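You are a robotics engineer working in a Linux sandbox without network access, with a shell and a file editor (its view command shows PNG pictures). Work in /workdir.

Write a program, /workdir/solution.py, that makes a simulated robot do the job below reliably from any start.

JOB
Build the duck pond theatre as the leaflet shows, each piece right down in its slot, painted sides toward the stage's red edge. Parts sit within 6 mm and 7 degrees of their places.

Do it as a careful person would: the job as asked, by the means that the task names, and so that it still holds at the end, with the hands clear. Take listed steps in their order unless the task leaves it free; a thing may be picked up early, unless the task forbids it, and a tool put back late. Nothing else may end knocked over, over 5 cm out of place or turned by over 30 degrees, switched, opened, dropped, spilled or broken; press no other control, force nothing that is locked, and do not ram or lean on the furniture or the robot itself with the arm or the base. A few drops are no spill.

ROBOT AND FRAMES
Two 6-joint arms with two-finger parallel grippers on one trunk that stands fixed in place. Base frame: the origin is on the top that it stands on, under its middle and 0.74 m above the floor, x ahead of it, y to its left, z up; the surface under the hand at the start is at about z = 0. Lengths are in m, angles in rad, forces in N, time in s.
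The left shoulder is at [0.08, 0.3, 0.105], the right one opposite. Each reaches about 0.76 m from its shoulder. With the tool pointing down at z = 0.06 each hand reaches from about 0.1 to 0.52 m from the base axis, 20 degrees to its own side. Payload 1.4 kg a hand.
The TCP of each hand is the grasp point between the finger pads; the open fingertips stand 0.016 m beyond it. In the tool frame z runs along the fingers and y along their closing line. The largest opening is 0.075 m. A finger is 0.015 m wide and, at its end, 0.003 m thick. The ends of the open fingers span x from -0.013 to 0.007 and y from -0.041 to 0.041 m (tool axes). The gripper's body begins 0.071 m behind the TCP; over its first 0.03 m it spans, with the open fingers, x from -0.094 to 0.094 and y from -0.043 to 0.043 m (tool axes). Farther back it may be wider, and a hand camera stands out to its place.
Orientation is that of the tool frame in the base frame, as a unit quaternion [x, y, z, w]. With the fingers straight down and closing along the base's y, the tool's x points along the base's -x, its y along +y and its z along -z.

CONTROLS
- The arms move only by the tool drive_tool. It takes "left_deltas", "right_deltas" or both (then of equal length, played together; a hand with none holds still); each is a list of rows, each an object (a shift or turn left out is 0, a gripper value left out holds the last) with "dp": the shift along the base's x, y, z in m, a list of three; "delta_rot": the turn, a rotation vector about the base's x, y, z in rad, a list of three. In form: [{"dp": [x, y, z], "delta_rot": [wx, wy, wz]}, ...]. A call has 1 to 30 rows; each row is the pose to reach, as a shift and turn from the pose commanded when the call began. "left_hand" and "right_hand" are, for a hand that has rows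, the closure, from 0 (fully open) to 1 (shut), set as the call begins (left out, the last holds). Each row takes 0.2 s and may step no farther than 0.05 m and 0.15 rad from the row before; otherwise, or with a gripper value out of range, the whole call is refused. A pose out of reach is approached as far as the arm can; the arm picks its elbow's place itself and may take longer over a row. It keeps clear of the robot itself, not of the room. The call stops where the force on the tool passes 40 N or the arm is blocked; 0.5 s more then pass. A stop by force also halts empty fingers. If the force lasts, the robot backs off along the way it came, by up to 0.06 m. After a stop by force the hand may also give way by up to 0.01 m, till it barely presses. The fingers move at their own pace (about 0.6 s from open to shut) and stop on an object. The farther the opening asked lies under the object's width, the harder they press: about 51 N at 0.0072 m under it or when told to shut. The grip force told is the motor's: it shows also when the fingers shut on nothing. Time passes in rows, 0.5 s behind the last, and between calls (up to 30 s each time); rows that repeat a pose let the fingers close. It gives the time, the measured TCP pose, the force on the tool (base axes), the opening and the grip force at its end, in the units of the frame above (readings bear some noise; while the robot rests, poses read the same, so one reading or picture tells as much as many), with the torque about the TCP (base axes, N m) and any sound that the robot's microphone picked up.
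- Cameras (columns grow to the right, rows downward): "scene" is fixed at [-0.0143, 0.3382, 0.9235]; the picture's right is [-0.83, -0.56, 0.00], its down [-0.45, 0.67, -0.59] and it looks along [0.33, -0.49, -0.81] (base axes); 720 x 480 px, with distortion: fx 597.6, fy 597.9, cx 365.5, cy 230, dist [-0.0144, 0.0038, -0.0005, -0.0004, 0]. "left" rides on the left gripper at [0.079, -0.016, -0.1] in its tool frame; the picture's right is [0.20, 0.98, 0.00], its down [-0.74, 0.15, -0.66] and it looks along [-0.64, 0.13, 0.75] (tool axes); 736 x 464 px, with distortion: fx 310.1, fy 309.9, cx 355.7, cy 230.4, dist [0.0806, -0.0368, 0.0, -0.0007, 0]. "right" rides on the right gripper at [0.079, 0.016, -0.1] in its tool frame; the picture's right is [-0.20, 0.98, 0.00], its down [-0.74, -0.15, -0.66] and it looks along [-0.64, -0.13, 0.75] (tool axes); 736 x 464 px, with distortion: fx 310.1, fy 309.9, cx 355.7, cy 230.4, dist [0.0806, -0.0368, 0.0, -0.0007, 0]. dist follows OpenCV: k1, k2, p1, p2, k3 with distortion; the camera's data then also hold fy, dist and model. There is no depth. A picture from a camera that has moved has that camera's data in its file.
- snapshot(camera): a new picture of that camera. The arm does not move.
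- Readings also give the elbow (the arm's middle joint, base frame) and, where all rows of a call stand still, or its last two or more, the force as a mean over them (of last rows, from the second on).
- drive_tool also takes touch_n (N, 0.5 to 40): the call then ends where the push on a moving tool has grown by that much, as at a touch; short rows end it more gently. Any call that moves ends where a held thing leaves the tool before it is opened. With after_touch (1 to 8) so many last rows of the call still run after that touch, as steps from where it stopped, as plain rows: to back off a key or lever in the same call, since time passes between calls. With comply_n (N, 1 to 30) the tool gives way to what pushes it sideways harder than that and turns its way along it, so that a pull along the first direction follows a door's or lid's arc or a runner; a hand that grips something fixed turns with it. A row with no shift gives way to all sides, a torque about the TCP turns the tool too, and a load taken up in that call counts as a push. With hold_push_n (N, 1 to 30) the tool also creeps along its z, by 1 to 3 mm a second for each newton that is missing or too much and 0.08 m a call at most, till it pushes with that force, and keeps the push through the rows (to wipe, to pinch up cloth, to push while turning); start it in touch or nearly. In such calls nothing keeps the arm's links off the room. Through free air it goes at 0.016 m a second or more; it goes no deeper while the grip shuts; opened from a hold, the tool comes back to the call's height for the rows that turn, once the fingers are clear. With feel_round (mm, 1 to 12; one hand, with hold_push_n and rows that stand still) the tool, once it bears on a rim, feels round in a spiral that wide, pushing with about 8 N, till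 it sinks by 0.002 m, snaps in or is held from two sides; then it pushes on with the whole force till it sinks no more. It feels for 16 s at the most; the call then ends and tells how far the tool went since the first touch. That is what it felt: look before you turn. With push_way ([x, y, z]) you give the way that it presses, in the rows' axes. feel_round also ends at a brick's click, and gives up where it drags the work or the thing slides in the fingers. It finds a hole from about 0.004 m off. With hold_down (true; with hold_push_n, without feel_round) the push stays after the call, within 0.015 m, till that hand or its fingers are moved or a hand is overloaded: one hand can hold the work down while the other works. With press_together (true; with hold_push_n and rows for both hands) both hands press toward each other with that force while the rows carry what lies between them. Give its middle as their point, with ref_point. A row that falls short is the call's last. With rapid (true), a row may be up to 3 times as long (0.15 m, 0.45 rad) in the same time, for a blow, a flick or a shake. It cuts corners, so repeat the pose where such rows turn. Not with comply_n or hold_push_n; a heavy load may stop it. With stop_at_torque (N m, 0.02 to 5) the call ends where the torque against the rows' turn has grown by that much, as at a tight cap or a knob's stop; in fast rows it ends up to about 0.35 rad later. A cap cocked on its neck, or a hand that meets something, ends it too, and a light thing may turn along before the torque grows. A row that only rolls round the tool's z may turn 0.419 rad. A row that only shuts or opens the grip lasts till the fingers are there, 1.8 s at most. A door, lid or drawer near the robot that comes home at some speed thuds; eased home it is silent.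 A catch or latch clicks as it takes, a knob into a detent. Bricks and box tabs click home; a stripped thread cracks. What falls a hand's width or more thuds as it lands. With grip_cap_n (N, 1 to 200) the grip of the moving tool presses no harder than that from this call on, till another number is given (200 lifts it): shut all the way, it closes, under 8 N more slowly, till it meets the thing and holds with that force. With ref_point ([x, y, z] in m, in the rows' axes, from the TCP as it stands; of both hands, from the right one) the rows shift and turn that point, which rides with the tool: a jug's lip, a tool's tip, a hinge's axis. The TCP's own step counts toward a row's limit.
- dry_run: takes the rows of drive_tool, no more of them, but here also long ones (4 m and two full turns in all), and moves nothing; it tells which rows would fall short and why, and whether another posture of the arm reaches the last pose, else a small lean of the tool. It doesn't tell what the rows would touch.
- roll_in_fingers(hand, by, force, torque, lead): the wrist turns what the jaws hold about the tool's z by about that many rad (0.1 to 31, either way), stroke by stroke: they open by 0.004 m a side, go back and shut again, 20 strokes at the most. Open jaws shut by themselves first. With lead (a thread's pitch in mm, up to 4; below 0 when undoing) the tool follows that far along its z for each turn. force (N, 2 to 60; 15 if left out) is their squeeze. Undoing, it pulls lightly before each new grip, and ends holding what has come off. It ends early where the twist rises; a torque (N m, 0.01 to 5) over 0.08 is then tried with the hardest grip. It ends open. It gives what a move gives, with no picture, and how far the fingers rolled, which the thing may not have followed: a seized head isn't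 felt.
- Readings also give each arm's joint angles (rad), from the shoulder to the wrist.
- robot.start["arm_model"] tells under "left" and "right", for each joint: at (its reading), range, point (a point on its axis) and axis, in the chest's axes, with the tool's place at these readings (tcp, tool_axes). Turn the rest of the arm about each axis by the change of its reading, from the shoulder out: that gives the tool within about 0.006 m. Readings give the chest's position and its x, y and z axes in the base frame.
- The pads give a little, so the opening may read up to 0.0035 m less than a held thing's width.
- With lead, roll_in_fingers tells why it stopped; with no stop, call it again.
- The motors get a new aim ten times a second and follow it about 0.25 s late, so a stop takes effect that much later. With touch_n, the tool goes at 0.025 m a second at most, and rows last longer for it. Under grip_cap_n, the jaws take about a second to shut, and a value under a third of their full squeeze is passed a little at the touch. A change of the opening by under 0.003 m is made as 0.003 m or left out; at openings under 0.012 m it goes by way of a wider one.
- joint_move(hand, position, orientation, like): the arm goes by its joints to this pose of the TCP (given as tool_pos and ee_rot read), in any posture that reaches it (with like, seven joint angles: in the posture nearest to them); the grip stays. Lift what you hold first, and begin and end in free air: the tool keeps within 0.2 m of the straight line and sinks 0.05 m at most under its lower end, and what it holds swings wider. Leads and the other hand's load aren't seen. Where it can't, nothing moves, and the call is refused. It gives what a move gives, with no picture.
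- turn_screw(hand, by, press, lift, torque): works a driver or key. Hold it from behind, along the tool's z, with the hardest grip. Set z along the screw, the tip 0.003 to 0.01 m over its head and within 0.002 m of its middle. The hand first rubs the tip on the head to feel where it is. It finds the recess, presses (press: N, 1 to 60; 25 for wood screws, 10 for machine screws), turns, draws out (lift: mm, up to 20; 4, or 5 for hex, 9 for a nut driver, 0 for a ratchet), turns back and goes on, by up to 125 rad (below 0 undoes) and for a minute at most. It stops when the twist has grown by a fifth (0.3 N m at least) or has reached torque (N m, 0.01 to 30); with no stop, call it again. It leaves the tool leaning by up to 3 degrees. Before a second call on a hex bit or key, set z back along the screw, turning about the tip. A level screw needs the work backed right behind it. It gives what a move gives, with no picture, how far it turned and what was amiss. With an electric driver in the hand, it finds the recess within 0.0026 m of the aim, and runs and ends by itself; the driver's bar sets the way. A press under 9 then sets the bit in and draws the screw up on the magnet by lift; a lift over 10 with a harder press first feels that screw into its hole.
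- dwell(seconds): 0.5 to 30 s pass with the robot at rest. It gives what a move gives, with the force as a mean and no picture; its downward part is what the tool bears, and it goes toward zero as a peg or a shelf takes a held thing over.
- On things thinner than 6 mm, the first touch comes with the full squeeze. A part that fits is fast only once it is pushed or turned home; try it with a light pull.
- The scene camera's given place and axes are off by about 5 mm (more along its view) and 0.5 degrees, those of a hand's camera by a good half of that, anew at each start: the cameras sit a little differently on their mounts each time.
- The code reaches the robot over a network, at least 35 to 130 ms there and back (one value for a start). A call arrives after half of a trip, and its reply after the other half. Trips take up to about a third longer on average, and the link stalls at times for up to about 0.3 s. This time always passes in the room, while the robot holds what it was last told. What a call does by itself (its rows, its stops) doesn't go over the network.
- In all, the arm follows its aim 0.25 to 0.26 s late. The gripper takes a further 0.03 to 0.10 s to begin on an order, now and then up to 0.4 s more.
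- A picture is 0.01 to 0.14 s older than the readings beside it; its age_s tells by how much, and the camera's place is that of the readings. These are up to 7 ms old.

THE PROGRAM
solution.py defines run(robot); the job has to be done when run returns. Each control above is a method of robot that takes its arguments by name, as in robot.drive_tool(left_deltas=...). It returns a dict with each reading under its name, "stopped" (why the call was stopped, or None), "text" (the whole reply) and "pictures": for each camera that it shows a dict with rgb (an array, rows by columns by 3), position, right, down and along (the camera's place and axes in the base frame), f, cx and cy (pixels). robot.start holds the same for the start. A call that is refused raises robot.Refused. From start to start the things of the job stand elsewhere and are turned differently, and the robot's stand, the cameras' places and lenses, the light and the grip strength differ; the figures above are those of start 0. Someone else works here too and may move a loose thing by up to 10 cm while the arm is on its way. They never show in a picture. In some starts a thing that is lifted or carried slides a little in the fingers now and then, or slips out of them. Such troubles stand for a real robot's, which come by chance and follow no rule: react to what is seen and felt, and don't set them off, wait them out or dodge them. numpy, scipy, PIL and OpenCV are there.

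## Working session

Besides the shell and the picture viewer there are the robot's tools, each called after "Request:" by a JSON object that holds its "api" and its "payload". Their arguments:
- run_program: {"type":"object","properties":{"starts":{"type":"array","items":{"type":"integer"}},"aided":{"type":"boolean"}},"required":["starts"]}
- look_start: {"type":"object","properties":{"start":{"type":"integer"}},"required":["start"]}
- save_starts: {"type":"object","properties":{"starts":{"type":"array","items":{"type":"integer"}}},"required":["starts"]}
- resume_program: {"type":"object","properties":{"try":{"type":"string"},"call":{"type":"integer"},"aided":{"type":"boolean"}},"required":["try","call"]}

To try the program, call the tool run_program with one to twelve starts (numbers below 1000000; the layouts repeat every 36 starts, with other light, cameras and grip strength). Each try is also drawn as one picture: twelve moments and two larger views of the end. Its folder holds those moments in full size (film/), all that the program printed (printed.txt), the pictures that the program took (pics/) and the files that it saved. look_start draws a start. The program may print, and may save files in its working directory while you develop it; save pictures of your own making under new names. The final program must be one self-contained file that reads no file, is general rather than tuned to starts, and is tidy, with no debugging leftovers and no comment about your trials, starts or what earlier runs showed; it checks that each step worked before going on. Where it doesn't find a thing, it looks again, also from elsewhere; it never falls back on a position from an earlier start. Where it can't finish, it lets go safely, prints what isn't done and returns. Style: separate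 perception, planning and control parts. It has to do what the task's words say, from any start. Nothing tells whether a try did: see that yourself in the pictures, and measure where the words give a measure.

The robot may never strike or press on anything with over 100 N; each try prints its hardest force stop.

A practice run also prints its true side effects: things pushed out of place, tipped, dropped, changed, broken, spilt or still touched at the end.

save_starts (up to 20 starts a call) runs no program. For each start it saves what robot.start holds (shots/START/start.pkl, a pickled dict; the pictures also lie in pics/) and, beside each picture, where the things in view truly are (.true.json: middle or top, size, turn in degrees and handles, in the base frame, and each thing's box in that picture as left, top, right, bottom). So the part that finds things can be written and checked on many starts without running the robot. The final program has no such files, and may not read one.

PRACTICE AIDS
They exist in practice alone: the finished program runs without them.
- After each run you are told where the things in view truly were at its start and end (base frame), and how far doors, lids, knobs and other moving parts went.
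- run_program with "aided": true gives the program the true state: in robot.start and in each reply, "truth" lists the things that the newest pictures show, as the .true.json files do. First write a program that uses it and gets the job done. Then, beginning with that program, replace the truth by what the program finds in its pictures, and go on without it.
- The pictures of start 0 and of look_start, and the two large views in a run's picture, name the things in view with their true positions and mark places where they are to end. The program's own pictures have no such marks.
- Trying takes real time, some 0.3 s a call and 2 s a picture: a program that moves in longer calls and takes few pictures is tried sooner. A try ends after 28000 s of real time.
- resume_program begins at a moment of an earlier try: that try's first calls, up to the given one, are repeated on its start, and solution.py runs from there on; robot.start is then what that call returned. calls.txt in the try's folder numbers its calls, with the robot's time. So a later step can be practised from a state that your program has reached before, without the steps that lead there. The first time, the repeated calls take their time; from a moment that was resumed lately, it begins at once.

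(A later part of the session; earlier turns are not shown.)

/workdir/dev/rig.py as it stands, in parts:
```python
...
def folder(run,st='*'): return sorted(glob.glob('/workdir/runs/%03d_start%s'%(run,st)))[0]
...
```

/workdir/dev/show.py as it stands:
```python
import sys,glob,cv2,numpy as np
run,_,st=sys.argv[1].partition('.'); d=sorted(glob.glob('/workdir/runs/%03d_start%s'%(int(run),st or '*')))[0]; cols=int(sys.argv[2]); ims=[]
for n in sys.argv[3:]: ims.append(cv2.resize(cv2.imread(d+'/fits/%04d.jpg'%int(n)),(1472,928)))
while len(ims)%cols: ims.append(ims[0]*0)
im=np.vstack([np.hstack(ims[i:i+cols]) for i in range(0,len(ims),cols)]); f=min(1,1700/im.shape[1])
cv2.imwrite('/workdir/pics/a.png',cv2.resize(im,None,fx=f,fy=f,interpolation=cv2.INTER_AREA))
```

```bash
cd /workdir; for s in 0 2 3 4 5 11; do echo "--- $s"; grep -v " look " runs/016_start$s/printed.txt | awk '/\] arch/{f=1} f' | grep -E "grasp|lined|plunged|pushed|sunk|left|jolt|missed|survey" | cut -c1-150; done; grep -v " look " runs/016_start12/printed.txt | tail -25; python dev/show.py 16.12 2 578 579 595 596
```

```text
--- 0
  [510] grasp arch left [ 0.  -0.8 -0.6] [ 0.   0.  19.6]
  [517] jolted arch
  [526] jolted right pillar
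  [533] jolted right pillar
  [545] lined [-1.   0.4 -0.   5.   9.2 -4.2] 8 [ 0.1 -0.1 -1.   2.   0.8  0.1]
  [546] plunged [ 0.  -0.3  9.7 -0.6 -0.3  9.4] 0
  [547] pushed [ 0.6 -0.6 10.7  0.9 -0.6 15.9]
  [553] lined [-0.2  0.5  0.   0.5 -4.5 -1.7] 2 [ 0.1 -0.1 -1.   2.1  0.8  0.1]
  [554] plunged [-0.1  0.2  6.3 -0.6  0.2  4.8] 1
  [556] jolted right pillar
  [557] sunk [ 0.7 -0.3  1.1 -0.4 -0.3  1.5] True -0.0038312461572477564
  [561] jolted right pillar
  [561] left [ 0.4 -0.3  0.3  0.3 -0.3 -0.1] True 0.006347852118765819
  [565] survey sky:True/-7 sun:True/-5 apple tr:True/60 cherry t:True/0 left pil:True/-2 right pi:True/0 arch:True/-1
--- 2
  [526] grasp arch left [ 0.  -0.8 -0.6] [ 0.   0.  19.6]
  [555] lined [ 0.3 -0.1  0.1 11.7  2.4  2.2] 4 [ 0.1 -0.1 -1.   2.1  0.7  0. ]
  [556] plunged [-0.  -0.5  8.4  0.1 -0.5  4.8] 0
  [557] pushed [ 0.2 -0.2  1.9  0.5 -0.2  0.9]
  [560] jolted right pillar
  [560] sunk [0.4 1.5 1.2 0.3 1.5 0.4] True -0.003166673510698317
  [564] left [ 0.3  1.3  0.2 -0.3  1.3 -0.4] True 0.006978052363604026
  [568] survey sky:True/-7 sun:True/-2 apple tr:True/59 cherry t:True/-4 left pil:True/-5 right pi:None/3 arch:True/3
--- 3
  [556] grasp arch left [ 0.  -0.8 -0.6] [ 0.   0.  19.6]
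  [570] jolted stage
  [573] jolted right pillar
  [576] jolted right pillar
  [588] lined [ 0.3 -0.5 -1.   9.7 -5.6  0.6] 7 [ 0.1 -0.1 -1.   2.   0.8  0. ]
  [589] plunged [ 0.2 -0.6 10.3  0.2 -0.6  9.1] 0
  [590] pushed [ 1.  -3.9 10.2  0.7 -3.8 17. ]
  [591] jolted right pillar
  [592] jolted right pillar
  [600] lined [ -0.2   0.1   0.2 -17.2  -7.9  -0.2] 4 [ 0.1 -0.1 -1.   2.   0.8  0. ]
  [601] plunged [-0.1  0.4  9.   0.1  0.5 13.7] 1
  [602] pushed [ 0.5 -1.1  9.1  0.3 -1.  14. ]
  [612] lined [  0.2   0.1   0.2 -19.  -10.1   1.3] 4 [ 0.1 -0.1 -1.   2.   0.8  0. ]
  [613] plunged [1.2 0.2 4.5 1.4 0.2 7.1] 2
  [614] pushed [-0.8  1.6  2.6 -1.2  1.6  2.2]
  [617] sunk [0.4 0.8 1.2 0.5 0.8 1.5] True -0.0016407411674599778
  [620] jolted right pillar
  [621] jolted right pillar
  [621] left [ 0.3 -0.1  0.1  1.7 -0.1  0.9] True -0.005523625214291533
  [625] survey sky:True/-7 sun:True/-6 apple tr:True/-3 cherry t:True/-9 left pil:True/-3 right pi:None/-11 arch:True/1
  [625] grasp right pillar right [ 0.   0.8 -0.6] [ 0.  0. 32.]
  [629] jolted right pillar
  [636] jolted stage
  [636] jolted stage
  [657] jolted right pillar
  [657] lined [ 0.3  1.1 -0.1  8.  -1.8  1.9] 7 [-0.7  0.6 -1.   8.6 10.1  0.1]
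  [658] plunged [0.1 2.1 6.9 0.1 2.1 6. ] 0
  [661] jolted right pillar
  [661] sunk [-0.1  0.4 -0.1 -0.2  0.4  0.4] True -0.0035205270366287017
  [665] left [ 0.5 -0.5 -0.9  0.6 -0.5 -0.6] True -0.00825546900892637
  [668] survey sky:True/1 sun:True/-7 apple tr:True/-3 cherry t:True/-2 left pil:True/-4 right pi:True/-3 arch:True/15
--- 4
  [519] grasp arch left [ 0.  -0.8 -0.6] [ 0.   0.  19.6]
  [534] jolted arch
  [543] jolted arch
  [553] lined [ 0.4  0.4 -0.5 13.1 12.5  2.4] 8 [ 0.1 -0.1 -1.   2.   0.9  0. ]
  [554] plunged [ 0.8 -0.3  6.2  1.6 -0.2  0.9] 0
  [557] sunk [ 0.5 -3.   1.   0.3 -3.   1.9] True 0.0019481714030944839
  [561] jolted arch
  [561] left [ 0.3 -0.8  0.5 -0.1 -0.8  1.1] True 0.0026681431492068565
  [565] survey sky:True/-5 sun:True/-3 apple tr:True/-2 cherry t:True/-7 left pil:True/-2 right pi:None/5 arch:True/5
--- 5
  [586] grasp arch left [ 0.  -0.8 -0.6] [ 0.   0.  19.6]
  [602] jolted stage
  [602] jolted stage
  [602] jolted stage
  [602] jolted stage
  [602] jolted right pillar
  [602] stage missed
  [603] jolted left pillar
  [603] jolted right pillar
  [603] jolted arch
  [605] jolted right pillar
  [605] jolted right pillar
  [605] stage missed
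  [606] jolted arch
  [606] jolted right pillar
  [606] jolted right pillar
  [608] jolted arch
  [628] lined [-0.3  0.5 -1.7 26.6 -9.9  1.7] 8 [ 0.1 -0.1 -1.   2.   0.7  0. ]
  [629] plunged [ 0.1 -1.5 11.9  0.4 -1.5  8.6] 0
  [630] pushed [ 0.9 -3.  10.7  2.2 -3.  15.3]
  [632] jolted right pillar
  [640] lined [ -0.3   0.6  -0.6   8.8 -17.3   1.7] 4 [ 0.1 -0.1 -1.   2.   0.7  0. ]
  [641] plunged [-0.4  0.1  6.8 -0.2  0.1  3.3] 1
  [642] pushed [-0.3 -1.5  2.2 -0.1 -1.5  1.7]
  [645] sunk [ 0.3 -0.   1.2 -0.5 -0.   1. ] True 0.0038154812016346564
  [649] left [ 0.7  0.6  1.  -0.5  0.6 -0.2] True 0.0024897659205869536
  [654] jolted stage
  [654] jolted left pillar
  [654] survey sky:True/-11 sun:True/-3 apple tr:True/61 cherry t:True/-6 left pil:True/-6 right pi:None/-3 arch:True/3
--- 11
  [563] grasp arch right [ 0.   0.5 -0.9] [ 0.   0.  19.6]
  [582] jolted left pillar
  [586] lined [  0.   -0.1   0.  -14.4  33.3  -2.4] 3 [ 0.2  0.1 -1.  -2.4  3.3 -0. ]
  [587] plunged [1.4 0.1 3.2 0.7 0.2 8.4] 0
  [588] pushed [-1.3 -0.8  1.8 -1.  -0.8  2.7]
  [591] sunk [-0.3 -0.3  0.3  0.2 -0.3  0.2] True 0.0020818859085539342
  [595] jolted arch
  [595] left [ 0.9 -0.5 -0.5  0.3 -0.5 -0.6] True -0.007956016466851654
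  [598] survey sky:True/3 sun:True/-5 apple tr:True/-5 cherry t:True/-1 left pil:True/-4 right pi:True/-3 arch:True/13
  [875] plunged [-0.1 -0.8  8.   0.2 -0.7 11.8] 5
  [876] pushed [ 0.7 -1.   7.7 -0.2 -1.  11.7]
Trying again: the arch does not go in
== [876] arch t=1925 cpu=372
  [881] jolted right pillar
  [882] jolted right pillar
  [883] settle [-0.6  1.4 -5.8 16.8  3.6  1.2] glide
  [886] settle [-1.1  0.4 -0.6 16.   4.7 -0.3] 2.58>1.25 [  0.  -10.7   0.   -9.3   1.9   0. ]
  [887] lined [-0.2  0.2 -0.1 13.9  1.6  2.5] 1 [ 0.1 -0.1 -1.   2.1  0.7  0. ]
  [888] plunged [ 0.4 -2.1 11.9  1.  -2.1 12.1] 0
  [889] pushed [ 0.7 -3.4  9.4  0.4 -3.3 14.8]
  [892] settle [-1.1  1.5 -4.6  9.8  3.3 -1.2] 3.45>2.45 [  0.  -12.9   0.   17.5   2.7  -2.1]
  [894] settle [-2.1  3.1 -7.  15.6  4.7 -2.3] 2.42>4.41 [ 0.   0.  -9.7  0.   2.3  0. ]
  [896] settle [ 0.6  1.1 -1.9  4.6 -5.9  4.5] 4.15>1.34 [  0.    0.  -16.9   0.    2.4  -2.9]
  [898] settle [-0.4  0.2 -0.9  1.7 -4.6  0.6] 1.23>0.58 [ 0.   0.  -4.3  0.  -4.5  0. ]
  [899] lined [-0.2  0.2 -0.9  1.5 -5.4  1.2] 4 [ 0.1 -0.1 -1.   2.1  0.7  0. ]
  [900] plunged [-0.6  0.8  5.5 -0.4  0.8  3.3] 1
  [902] jolted right pillar
  [903] sunk [ 0.6 -1.1  2.2  0.3 -1.1  2.3] True 0.0029675656341154903
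  [907] jolted right pillar
  [907] left [-0.3  0.2  0.2  1.7  0.2 -0.1] True 0.005602114290156318
  [911] survey sky:True/-11 sun:True/-7 apple tr:True/-7 cherry t:True/-6 left pil:None/4 right pi:True/-9 arch:True/-6
== [911] end t=1993 cpu=392
UNFINISHED []
calls 912 real 3067 in calls 2615 cpu 392 MB 228
```

View /workdir/pics/a.png

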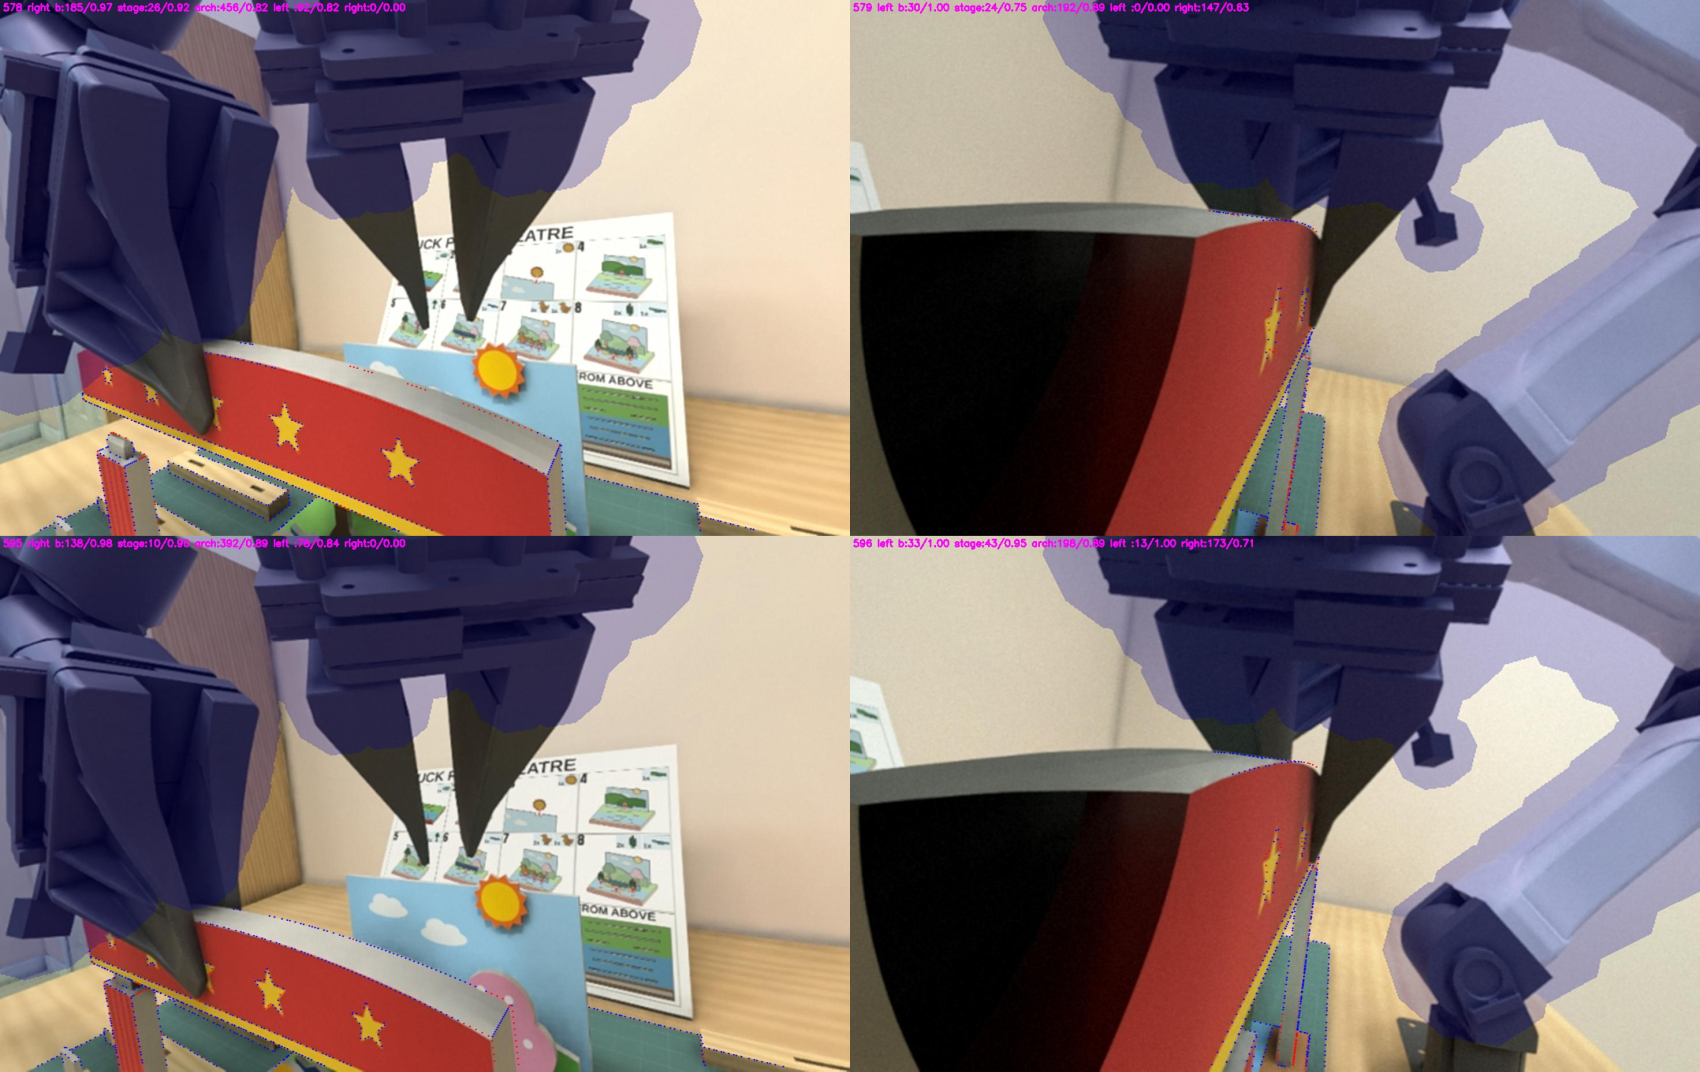

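```bash
cd /workdir; python - <<'E'
import sys; sys.path.insert(0,'dev')
from rig import *
f=folder(16,12)
a=cv2.imread(f+'/fits/0595.jpg')[560:928,600:1150]; b=cv2.imread(f+'/fits/0595.png')[::-1,::-1]; b=cv2.resize(b,None,fx=2,fy=2,interpolation=cv2.INTER_CUBIC)[560:928,600:1150]
c=cv2.imread(f+'/fits/0596.jpg')[480:928,600:900]; d=cv2.imread(f+'/fits/0596.png')[::-1,::-1]; d=cv2.resize(d,None,fx=2,fy=2,interpolation=cv2.INTER_CUBIC)[480:928,600:900]
top=cv2.resize(np.hstack([a,b]),None,fx=1.5,fy=1.5); bot=np.hstack([c,d]); bot=cv2.resize(bot,None,fx=1.7,fy=1.7); bot=np.pad(bot,((0,0),(0,top.shape[1]-bot.shape[1]),(0,0)))
cv2.imwrite('pics/a.png',np.vstack([top,bot]))
E
grep -E "look (57[5-9]|58[0-9]|59[0-9]|88[0-9]|89[0-9]) " runs/016_start12/printed.txt | cut -c1-260
```

```text
    look 575 left b:51/0.90 stage:169/0.99 arch:190/0.92 [-0.8 0.4 -1.7 4.4 2.5 -0.9] [ 0. -0.  0.1 0.2 -0.7 -0.1] [-1.2 0.5 -0.2 -6.8 1.7 1.5]
    look 578 right b:185/0.97 stage:26/0.92 arch:456/0.82 left :92/0.82 right:0/0.00 [ 0.4 -0.1 0.1 0.5 0.4 -1.7] [-0.  0.  0.  0.2 -0.1 -0. ] [-0.2 -2.8 -1.  3. 12.8 -1.8] [-0.1 -0. -0.3 0.8 -2.3 -1.2] [-0.  0.  0.  0.  0. -0.1]
    look 578 right b:185/0.97 stage:26/0.92 arch:455/0.82 left :91/0.80 right:0/0.00 J:left  [-0.1 -0.1 0.  0.4 -0.5 -2.2] [ 0.  0.  0.  0.2 -0.1 0.1] [-0.6 -2.8 -1.1 2.8 12.7 -2.4] [-0.1 0.1 -0.4 3.8 -6.1 -2.2] [ 0. 0. 0. -0. -0. 0.]
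    look 578 right b:185/0.97 stage:26/0.92 arch:456/0.80 left :92/0.82 right:0/0.00 J:arch [ 0.4 -0.1 0.1 0.5 0.4 -1.7] [-0.  0.  0.  0.2 -0.1 -0. ] [-0.3 -2.9 -1.  2.9 12.8 -1.8] [-0.1 -0. -0.3 0.8 -2.2 -1.2] [-0.  0. -0. -0.  0. -0.1]
    look 579 left b:30/1.00 stage:24/0.75 arch:192/0.89 left :0/0.00 right:147/0.63 [ 0. -0.7 -0.7 -0.1 -1.2 -0.5] [-0. -0.  0. -0. -0. -0.3] [ 0.1 0.  0.2 0.5 -0.9 0.4] [ 0.  0.  0. -0.2 0.1 0.1] [-0.2 0.1 -0. -0.4 -9.8 -8.4]
    look 579 left b:30/1.00 stage:25/0.76 arch:192/0.91 left :0/0.00 right:146/0.67 J:right [ 0.1 -0.7 -0.7 -0.2 -1.2 -0.6] [-0. -0.  0. -0. -0. -0.2] [ 0.1 0.  0.2 0.4 -0.9 0.3] [ 0.  0.  0. -0.1 0.1 0.1] [ -1.  0.5  0.8 -41.4 -4.  -4.2]
    look 579 left b:30/1.00 stage:25/0.76 arch:192/0.90 left :0/0.00 right:149/0.82 J:right [ 0. -0.7 -0.7 -0.1 -0.8 -0.4] [-0. -0.  0. -0. -0. -0.2] [ 0.1 0.  0.2 0.5 -0.9 0.5] [ 0.  0.  0. -0.2 0.1 0.1] [ -1.6  1.9  5.7 -117.7  -0.8  13.5]
    look 581 right b:105/0.92 stage:0/0.00 arch:358/0.91 left :71/0.74 right:0/0.00 [-0.1 -0.1 0.1 0.2 -0.5 0.4] [-0. -0. -0. -0. 0. -0.] [-0.4 -1.  0.3 -9.7 3.2 -5.2] [-0. -0. -0.  0.2 -2.1 -0.4] [-0. -0. -0.  0.1 -0.2 -0.1]
    look 581 right b:106/0.92 stage:0/0.00 arch:357/0.91 left :74/0.72 right:0/0.00 J:left  [-0.1 -0.1 0.  0.1 -0.6 0.4] [-0. -0. -0. 0. 0. -0.] [-0.4 -1.  0.2 -9.6 3.4 -5.1] [-0.  0. -0.3 -2. -1.1 -0.7] [-0. -0. -0.  0.1 -0.1 -0.1]
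    look 582 left b:32/1.00 stage:48/0.52 arch:193/0.85 left :2/1.00 right:162/0.66 [ 0.2 -0.4 -0.4 0.5 -1.7 0.8] [-0.1 -0.  0. -0.1 -0. -0.4] [ 0.2 0.1 0.2 1.4 -1.8 1.9] [ 0.  0.2 -0.1 -0.7 1.2 0.3] [-0.  3.4 -1.1 29. -3.5 -2.2]
    look 582 left b:33/1.00 stage:48/0.79 arch:193/0.85 left :2/1.00 right:162/0.65 J:stage [ 0.2 -0.1 -0.5 1.4 -1.1 0.7] [-0.4 0.7 0. -0.1 -0. -3.9] [ 0.1 0.1 0.1 1. -1.7 1.8] [-0.  1. -0.  0.2 0.5 -3.3] [-0.4 4.1 -1.2 29.  0.6 -1.3]
    look 582 left b:32/1.00 stage:48/0.54 arch:193/0.85 left :3/0.67 right:166/0.74 J:right [ 0.1 -0.4 -0.4 0.6 -1.5 0.9] [-0. -0.  0. -0. -0.1 -0.4] [ 0.2 0.1 0.2 1.5 -1.6 2. ] [ 0.  0.2 -0.1 -0.8 1.1 0.3] [ 0.9  1.3 -2.1 -2.1 -19.7 -22.6]
    look 582 left b:32/1.00 stage:47/0.53 arch:192/0.85 left :3/0.00 right:163/0.74 J:right [ 0.2 -0.3 -0.5 0.6 -1.7 0.7] [-0. -0. -0.  0. -0.1 -0.5] [ 0.2 0.1 0.2 1.3 -1.6 1.9] [ 0.  0. -0. -0.1 0.8 0.2] [ 1.  0.5 -2.6 -15.8 -21.9 -27.8]
    look 582 left b:32/1.00 stage:48/0.54 arch:189/0.90 left :2/1.00 right:162/0.63 J:arch [ 0.2 0. -0.  0.5 -1.  1.4] [-0.1 -0.  0. -0.2 0. -0.4] [ 0.2 1.9 1.2 -7.5 -1.7 0.6] [ 0.  0.1 -0.1 -0.4 0.9 0.2] [-0.  3.2 -1.1 28.2 -1.8 -0.6]
    look 584 left b:34/1.00 stage:55/0.82 arch:201/0.86 left :8/1.00 right:163/0.62 [-0.4 -0.2 0.2 -0.8 0.1 -1.9] [-0. -0.2 0. -0.2 0.1 -0.8] [-0.6 -0.2 0. -1.8 -1.4 -1.1] [ 0.1 -0.1 -0. -0.1 -0. -0.5] [ 0.1 0.9 0.8 -9.7 0.8 1.8]
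    look 584 left b:34/1.00 stage:54/0.85 arch:195/0.87 left :8/1.00 right:163/0.70 J:right [-0.3 -0.2 0.2 -0.8 0.6 -1.5] [ 0. -0.3 0. -0.1 0.1 -1.7] [-0.4 -0.1 -0. -2. -1.5 -0.5] [ 0.2 -0.1 -0. -0. -0.2 -1.5] [ 0.6  1.4  1.5 -33.  -4.1 -5. ]
    look 584 left b:34/1.00 stage:54/0.81 arch:201/0.88 left :9/1.00 right:163/0.63 J:arch [-0.5 -0.3 0.1 -0.9 0.5 -1.3] [-0.1 -0.1 0. -0.1 0. -0.4] [-0.6 1.2 0.3 -9.6 -1.3 -1.9] [-0. -0.1 -0. -0.1 -0.1 -0. ] [ 0.1 0.9 0.8 -9.5 1.3 2.3]
    look 586 left b:35/1.00 stage:54/0.96 arch:193/0.86 left :11/1.00 right:163/0.70 [-0.1 -0.2 0.1 -0.3 0.5 -0.8] [-0.1 -0.2 0. -0.2 0.1 -0.1] [-0.1 -0.1 -0. -1.3 -1.2 0. ] [-0.1 -0.1 -0. -0.2 -0.1 0.2] [ -0.1  0.8  1. -20.7  0.1  1.9]
    look 586 left b:35/1.00 stage:54/0.94 arch:193/0.85 left :11/1.00 right:162/0.67 J:right [-0.1 -0.2 0.1 -0.3 0.5 -0.7] [-0.1 -0.2 0. -0.2 0.1 -0.2] [-0.1 -0.1 -0. -1.4 -1.2 0.1] [-0.1 -0.1 -0. -0.2 -0.2 0.2] [ 0.5  0.7  0.2 23.5 -9.1 -13.4]
    look 586 left b:35/1.00 stage:54/0.98 arch:192/0.91 left :11/1.00 right:163/0.69 J:arch [-0.2 -0.2 0.1 -0.4 0.7 -0.4] [-0.1 -0.1 0. -0.2 0.1 0. ] [-0.2 1.4 0.2 -7.8 -1. -0.9] [-0.1 -0.1 -0. -0.2 -0.2 0.4] [ -0.1  0.8  1. -20.6  0.4  2.3]
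    look 588 left b:34/1.00 stage:48/0.94 arch:192/0.91 left :7/1.00 right:168/0.73 [ 0.3 -0.  0.  0.1 -1.1 1.6] [-0. -0.2 0. -0.2 0.1 -0.2] [ 0.5 0.  0. -0.3 -1.6 0.2] [-0. -0.1 -0. -0.2 -0.2 -0.2] [ -0.1  0.5  0.6 -12.4  0.3  1.3]
    look 588 left b:34/1.00 stage:47/0.89 arch:192/0.91 left :7/0.71 right:167/0.75 J:right [ 0.3 -0.  0. -0. -0.9 1.5] [-0. -0.2 0. -0.2 0.1 -0.2] [ 0.5 0.  0. -0.4 -1.5 0.3] [-0. -0.1 -0. -0.1 -0.3 -0.1] [ 0.3  0.3  0.3 14.2 -7.5 -11.1]
    look 590 left b:35/1.00 stage:53/0.98 arch:196/0.92 left :14/1.00 right:164/0.73 [ 0. -0. -0.1 0.5 0.4 0.3] [-0.1 -0.1 0. -0.2 0.1 0. ] [ 0.1 0. -0.3 0.2 -0.7 -0. ] [-0.1 -0.1 -0. -0.2 -0.2 0.4] [-0.1 0.6 0.6 -6.  0.1 1.6]
    look 590 left b:35/1.00 stage:52/0.98 arch:196/0.92 left :14/1.00 right:162/0.75 J:right [ 0. -0. -0.1 0.4 0.5 0.3] [-0.1 -0.1 0. -0.2 0.1 0. ] [ 0.1 0. -0.3 0.2 -0.6 -0. ] [-0.1 -0.1 -0. -0.1 -0.3 0.5] [ 0.2  0.6  0.7 -11.4 -6.1 -5.2]
    look 592 left b:35/1.00 stage:53/0.98 arch:196/0.91 left :11/1.00 right:165/0.72 [ 0.3 -0.  0. -0.1 -1.  1.5] [-0. -0.1 0. -0.1 0.1 0.1] [ 0.5 -0. -0. -0.4 -1.5 0.5] [-0.1 -0.1 -0.  0.1 -0.7 0. ] [-0.1 0.3 0.4 -6.7 -0.4 0.8]
    look 592 left b:35/1.00 stage:53/0.89 arch:196/0.91 left :12/1.00 right:166/0.72 J:right [ 0.3 -0.  0. -0.1 -1.1 1.3] [-0.1 -0.1 0. -0.1 0.1 -0.1] [ 0.4 -0. -0. -0.4 -1.5 0.4] [-0.1 -0.1 -0.  0.1 -0.8 0. ] [ 0.  0.4 0.4 -2.7 -5.8 -5.5]
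    look 595 right b:138/0.98 stage:10/0.90 arch:392/0.89 left :78/0.84 right:0/0.00 [-0. -0.  0.  0.8 -0.3 0.3] [ 0.1 -0.2 0.  0. -0.  1.7] [-0.4 -2.2 0.3 -0.3 5. -3.6] [-0.1 -0.5 -0.1 0.7 0.9 3.8] [ 0.3 -0.4 -0. -0.2 -0.1 1.6]
    look 595 right b:137/0.96 stage:10/0.90 arch:392/0.89 left :78/0.82 right:0/0.00 J:left  [-0. -0.  0.  0.8 -0.4 0.3] [ 0. -0.  0.  0. -0.  0.6] [-0.4 -2.2 0.3 -0.1 4.9 -3.3] [-0. -0.2 -0.1 4.7 0.4 4.3] [ 0.1 -0.2 -0. -0.3 -0.1 0.5]
    look 595 right b:137/0.97 stage:10/0.90 arch:394/0.88 left :78/0.84 right:0/0.00 J:arch [-0. -0.1 0.1 0.8 -0.3 0.3] [ 0.1 -0.2 0.  0. -0.  1.7] [-0.4 -2.3 0.4 -1.2 4.2 -4.2] [-0.1 -0.5 -0.1 0.8 1.  3.8] [ 0.3 -0.4 -0.  0.1 -0.2 1.6]
    look 596 left b:33/1.00 stage:43/0.95 arch:198/0.89 left :13/1.00 right:173/0.71 [ 0.2 -0.3 0.  0.1 -1.6 0.2] [-0.2 -0.2 0. -0.2 0.1 -2.2] [ 0.2 0.1 -0.1 -0.7 -1.  1.2] [ 0.  0. -0.1 0.2 -0.8 -0.9] [-0.4 0.1 -0. -0.5 0.2 -2.2]
    look 596 left b:33/1.00 stage:43/1.00 arch:197/0.89 left :13/1.00 right:172/0.71 J:right [ 0.2 -0.3 0.  0.1 -1.6 0.2] [-0.2 -0.2 0. -0.1 0.1 -2.4] [ 0.2 0.1 -0.1 -0.7 -1.  1.2] [ 0.  0. -0.1 0.2 -0.8 -1. ] [-0.3 0.2 0.1 0.6 -0.8 -3.7]
    look 596 left b:33/1.00 stage:43/0.95 arch:197/0.90 left :13/1.00 right:173/0.71 J:arch [ 0.1 -0.1 0.1 -0.1 -1.2 0.7] [-0.2 -0.2 0. -0.2 0.1 -2.1] [ 0.2 1.3 0.2 -5.2 -0.9 0.7] [ 0.  0. -0.1 0.1 -0.8 -1. ] [-0.4 0.1 0. -0.4 0.7 -1.7]
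    look 598 left b:35/1.00 stage:53/0.98 arch:197/0.90 left :16/0.94 right:160/0.72 [ 0.4 -0.1 -0.2 1.2 -1.4 1.5] [ 0. -0.2 0. -0.2 0.2 0.3] [ 0.7 0.2 -0.4 0.4 -1.8 2. ] [-0. -0.1 -0. -0.1 -0.8 -0.1] [-0.  0.1 0.2 -2.8 -1.1 1.4]
    look 598 left b:35/1.00 stage:53/0.98 arch:197/0.89 left :16/0.94 right:158/0.72 J:right [ 0.4 -0.1 -0.2 1.3 -1.6 1.3] [ 0. -0.2 0. -0.2 0.2 0.1] [ 0.7 0.2 -0.4 0.4 -1.9 1.8] [-0. -0.1 -0. -0. -1. -0.2] [ 0.1  0.4  0.6 -13.  -5.5 -1. ]
    look 598 left b:35/1.00 stage:53/0.98 arch:197/0.93 left :17/0.94 right:160/0.72 J:arch [ 0.4 0. -0.2 1.1 -1.2 1.7] [ 0. -0.1 0. -0.2 0.2 0.2] [ 0.7 1.1 -0.3 -3. -2.1 1.5] [-0. -0.1 -0. -0.1 -0.9 -0.1] [-0.  0.2 0.2 -2.9 -0.9 1.4]
    look 881 right b:78/0.85 stage:185/0.97 arch:442/0.94 left :0/0.00 right:219/0.20 [-0.3 0. -0.2 -2.6 -4.  2. ] [ 0.4 -0.1 0. -0.  0.3 4.5] [-0.6 -1.6 0.7 6.3 1.8 -2.3] [-0.1 -0.4 0. -0.  0.  3.8] [ 0.7 -0.9 -0.2 -5.6 -0.6 3.9]
    look 881 right b:83/0.87 stage:182/0.99 arch:442/0.95 left :0/0.00 right:228/0.55 J:right [-0.3 0.1 -0.2 -2.7 -4.  2. ] [ 0.4 -0.1 0.  0.1 0.2 4.9] [-0.6 -1.6 0.6 6.4 1.9 -2.1] [-0.1 -0.5 0. -0.  0.  4.7] [ 0.7 -1.1  0.3 -72.2 -16.4 20.7]
    look 881 right b:89/0.88 stage:181/1.00 arch:442/0.94 left :0/0.00 right:236/0.95 J:right [-0.3 0.1 -0.2 -2.7 -4.  2. ] [ 0.4 -0.1 0.  0.1 0.1 4.9] [-0.6 -1.6 0.6 6.1 1.9 -2.3] [-0.1 -0.5 0. -0.  0.1 4.4] [  0.5  -1.9  1.4 -143.4 -17.8  19.7]
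    look 881 right b:78/0.83 stage:185/0.97 arch:442/0.94 left :0/0.00 right:218/0.18 [-0.3 0. -0.2 -2.6 -4.  2. ] [ 0.4 -0.  0. -0.  0.2 4.5] [-0.6 -1.6 0.7 6.4 1.9 -2.2] [-0.1 -0.4 0. -0.  0.  3.9] [ 0.8 -0.7 -0.2 -6.1 -0.4 4.2]
    look 882 left b:32/1.00 stage:12/0.95 arch:190/0.86 left :0/0.00 right:145/0.81 [ 0.2 -0.4 0.2 -1.7 -2.3 -0.7] [-0.1 -0.  0. -0. -0.  0.4] [ 0.1 0. -0.4 -5.1 -0.9 -0.3] [-0.2 -0.1 0. -0.  0.1 0.1] [ 0.1 -0.2 -0.6 -0.2 0.9 -5.1]
    look 882 left b:32/1.00 stage:12/0.95 arch:190/0.86 left :0/0.00 right:146/0.93 J:right [ 0.2 -0.4 0.1 -1.7 -2.1 -0.6] [-0.1 -0.  0. -0. -0.  0.5] [ 0.1 0. -0.4 -5.1 -0.8 -0.2] [-0.2 -0.  0. -0.  0.1 0.2] [ -0.3 -0.2 -3.2 15.9  5.5 -15.8]
    look 882 left b:31/1.00 stage:11/1.00 arch:190/0.89 left :0/0.00 right:145/0.81 J:arch [ 0.1 -0.2 0.3 -1.8 -1.2 0.6] [ 0.1 -0.  0. -0. -0. -0.4] [ 0.1 1.2 0. -9.6 -0.7 0.4] [ 0.1 -0.  0. -0. -0. -0.5] [ 0.1 -0.1 -0.5 0.5 1.1 -5.1]
    look 884 right b:120/0.97 stage:236/0.84 arch:445/0.96 left :0/0.00 right:165/0.93 [-0.1 0.1 0.1 -0.6 -0.6 -0.1] [0. 0. 0. 0.1 0. 0.3] [-0.2 1.1 -1.5 5.7 4.9 1.8] [ 0.  0. -0. -0. -0.  0.1] [ 0.6  0.1  1.4 -17.5  1.1  5.4]
    look 885 left b:33/1.00 stage:56/0.76 arch:200/0.90 left :0/0.00 right:161/0.85 [ 0.  0.2 -0.5 2.7 -1.1 -0.2] [-0.1 -0. -0.  0. -0.1 -1.1] [ 0.1 0.2 0.3 -2.8 -1.5 -0.8] [-0.  0.  0. -0. -0. -0.6] [-0.1 -0.  0.3 -0.7 -0.3 -1.1]
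    look 885 left b:33/1.00 stage:56/0.76 arch:200/0.90 left :0/0.00 right:160/0.86 J:right [ 0.  0.2 -0.5 2.5 -1.1 -0.3] [-0.1 -0.  0. -0. -0.1 -1.1] [ 0.1 0.2 0.3 -2.6 -1.7 -0.8] [ 0.  0.  0. -0. -0. -0.6] [-0.2 -0.2 0.1 17.3 1.1 -5.8]
    look 885 left b:33/1.00 stage:56/0.77 arch:192/0.90 left :0/0.00 right:161/0.86 J:arch [ 0.1 0.4 -0.3 2.6 -0.3 0.3] [-0.1 -0.  0. -0. -0.1 -0.9] [ 0.1 0.4 0.9 -7.7 -0.4 -0.8] [-0.  0.  0. -0. -0. -0.4] [-0.1 -0.1 0.3 -0.8 -0. -1.4]
    look 887 left b:33/1.00 stage:38/0.85 arch:191/0.90 left :0/0.00 right:159/0.79 [ 0.4 -0.1 0.1 -1.1 -2.5 2.3] [-0.1 -0. -0.  0. -0.1 -0.7] [ 0.8 -0.  0.5 -2.2 -3.2 2. ] [-0.  0. -0. -0. -0. -0.3] [-0.2 0.  0.2 -0.3 -1.6 -0.9]
    look 887 left b:33/1.00 stage:38/0.64 arch:191/0.90 left :0/0.00 right:159/0.84 J:right [ 0.3 -0.1 0.2 -1. -2.7 1.6] [-0.1 -0. -0.  0. -0.1 -0.8] [ 0.6 -0.  0.5 -2.2 -3.1 1.5] [ 0.  0.  0. -0. -0. -0.3] [-0.3 -0.3 1.6 25. -3.2 -6.3]
    look 887 left b:33/1.00 stage:38/0.85 arch:191/0.90 left :0/0.00 right:159/0.79 J:arch [ 0.4 -0.1 0.1 -1.2 -2.  2.7] [-0.1 -0.  0. -0. -0.1 -0.7] [ 0.7 -0.1 1. -7.9 -2.2 1.5] [-0.  0. -0. -0. -0. -0.3] [-0.2 0.  0.2 -0.3 -1.5 -0.8]
    look 890 right b:100/0.98 stage:237/1.00 arch:383/0.94 left :0/0.00 right:197/0.91 [-0.1 0.  0. -0.1 -0.3 0.1] [ 0.1 0.1 -0.  0.1 0.1 1.2] [-0.1 -0.5 -0.5 4.4 3.6 -0.1] [-0.1 -0. -0. -0. -0.  1.3] [ 0.2 -0.1 0.  2.1 -5.1 6.1]
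    look 891 left b:32/1.00 stage:32/0.70 arch:200/0.89 left :0/0.00 right:157/0.80 [-0.1 -0.1 -0.1 -0.2 -0. -1.5] [-0.1 -0. -0.  0. -0.1 -0.6] [-0.2 0.3 0.3 -3.5 -1.9 -0.7] [-0.1 0.  0. -0.  0. -0.3] [-0.1 -0.  0. -0.2 0.5 -2.7]
    look 891 left b:32/1.00 stage:32/0.67 arch:200/0.89 left :0/0.00 right:154/0.85 J:right [-0.1 -0.1 -0.1 -0.2 0. -1.5] [-0.1 0. -0.  0. -0.1 -0.5] [-0.2 0.3 0.3 -3.5 -1.9 -0.7] [-0.1 0.  0. -0. -0. -0.2] [ -0.3 -0.2  2.8 30.9  4.7 -11.8]
    look 891 left b:32/1.00 stage:32/0.70 arch:199/0.89 left :0/0.00 right:158/0.80 J:arch [-0.1 -0.  0. -0.3 0.6 -0.8] [-0.1 -0. -0.  0. -0.1 -0.6] [-0.2 0.5 0.8 -7.2 -1.4 -0.5] [-0.  0. -0. -0. -0. -0.3] [-0. -0. -0. -0.1 0.7 -2.8]
    look 893 left b:32/1.00 stage:43/0.81 arch:191/0.89 left :0/0.00 right:157/0.88 [ 0.  0. -0.  0.2 -0.8 -0.4] [-0.1 -0.  0. -0.1 -0. -0.7] [ 0.1 0.1 0.1 -1.5 -1.5 -0. ] [-0.1 -0.  0. -0. -0. -0.3] [-0. -0.  0. -0.2 0.7 -1.7]
    look 893 left b:32/1.00 stage:43/0.84 arch:191/0.89 left :0/0.00 right:159/0.87 J:right [ 0.1 -0. -0.  0.1 -0.6 -0.2] [-0.1 -0.  0. -0.1 -0. -0.7] [ 0.1 0.1 0.1 -1.5 -1.5 0.1] [-0.1 -0. -0. -0. -0. -0.3] [-0.2 -0.1 -0.1 18.2 3.9 -8.1]
    look 893 left b:32/1.00 stage:43/0.77 arch:192/0.89 left :0/0.00 right:158/0.87 J:arch [ 0.  0. -0.  0.2 -0.6 -0.2] [-0.1 -0.  0. -0.1 -0. -0.8] [ 0.  0.2 0.4 -4.3 -1.2 -0.3] [-0. -0. -0. -0. -0. -0.4] [-0. -0. -0. -0.2 0.7 -1.6]
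    look 895 left b:33/1.00 stage:52/0.79 arch:191/0.90 left :1/1.00 right:156/0.88 [ 0.2 -0.  0.  0.3 -1.6 2. ] [-0.1 -0.  0. -0.1 -0. -0.7] [ 0.5 0.1 0.1 -0.6 -2.3 1.8] [-0.  0. -0. -0.2 1.8 -0.1] [-0.1 -0.  0. -0.2 -0.1 -1.1]
    look 895 left b:33/1.00 stage:52/0.73 arch:191/0.90 left :1/1.00 right:157/0.86 J:right [ 0.2 -0.  0.  0.3 -1.7 1.8] [-0.1 -0.  0. -0.1 -0.1 -0.7] [ 0.5 0.1 0.1 -0.6 -2.2 1.6] [-0.  0. -0. -0.1 1.5 -0.1] [-0.3 -0.2 -0.3 12.7 0.6 -7.6]
    look 895 left b:33/1.00 stage:52/0.79 arch:191/0.90 left :1/1.00 right:156/0.88 J:arch [ 0.2 0.  0.  0.2 -1.5 2.2] [-0.1 -0.  0. -0.1 -0. -0.7] [ 0.5 0.1 0.4 -4.3 -1.8 1.3] [-0.  0. -0. -0.1 1.6 -0.2] [-0.1 -0.  0. -0.2 -0.1 -1.1]
    look 897 left b:33/1.00 stage:37/0.85 arch:196/0.89 left :0/0.00 right:159/0.81 [-0. -0.1 0. -0.4 0.6 -0.7] [-0.1 -0.  0. -0. -0. -0.4] [-0.1 -0.  0.1 -0.7 -0.2 -0.4] [-0. -0. -0. -0.  0.1 -0.2] [-0.1 -0.  0. -0.1 -0.1 -1. ]
    look 897 left b:33/1.00 stage:36/0.84 arch:195/0.89 left :0/0.00 right:158/0.86 J:right [-0. -0.1 0. -0.4 0.4 -0.9] [-0.1 -0.  0. -0. -0. -0.4] [-0.1 -0.  0.1 -0.7 -0.3 -0.5] [-0. -0. -0. -0.  0.1 -0.1] [-0.1 -0.3 1.6 27.5 1.1 -7.4]
    look 897 left b:33/1.00 stage:37/0.85 arch:196/0.89 left :0/0.00 right:159/0.80 J:arch [-0.1 -0.  0. -0.5 0.6 -0.6] [-0.1 -0.  0. -0. -0. -0.4] [-0.1 0.  0.2 -2. -0.2 -0.5] [-0. -0. -0. -0.  0. -0.2] [-0.1 -0.  0. -0.1 -0.1 -1. ]
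    look 899 left b:33/1.00 stage:36/0.84 arch:194/0.88 left :0/0.00 right:157/0.82 [ 0.1 -0. -0.  0.1 -0.2 0.5] [-0.1 -0.  0. -0.1 0. -0.4] [ 0.2 0.1 -0. -0.2 -0.8 0.6] [-0. -0. -0. -0.  0.1 -0.1] [-0.1 -0.  0. -0.1 -0.3 -0.6]
    look 899 left b:33/1.00 stage:36/0.84 arch:194/0.89 left :0/0.00 right:157/0.86 J:right [ 0. -0. -0.  0.1 -0.3 0.2] [-0.1 -0.  0. -0.1 -0. -0.4] [ 0.1 0. -0. -0.2 -0.8 0.4] [-0. -0. -0. -0.  0.1 -0.1] [-0.2 -0.2 1.9 30.  0.5 -5.3]
    look 899 left b:33/1.00 stage:36/0.84 arch:193/0.89 left :0/0.00 right:157/0.82 J:arch [ 0.1 0. -0.  0. -0.1 0.6] [-0.1 -0.  0. -0.1 0. -0.4] [ 0.1 0.1 0.1 -1.9 -0.7 0.4] [-0. -0. -0. -0.  0.1 -0.1] [-0.1 -0.  0. -0.1 -0.3 -0.6]
```

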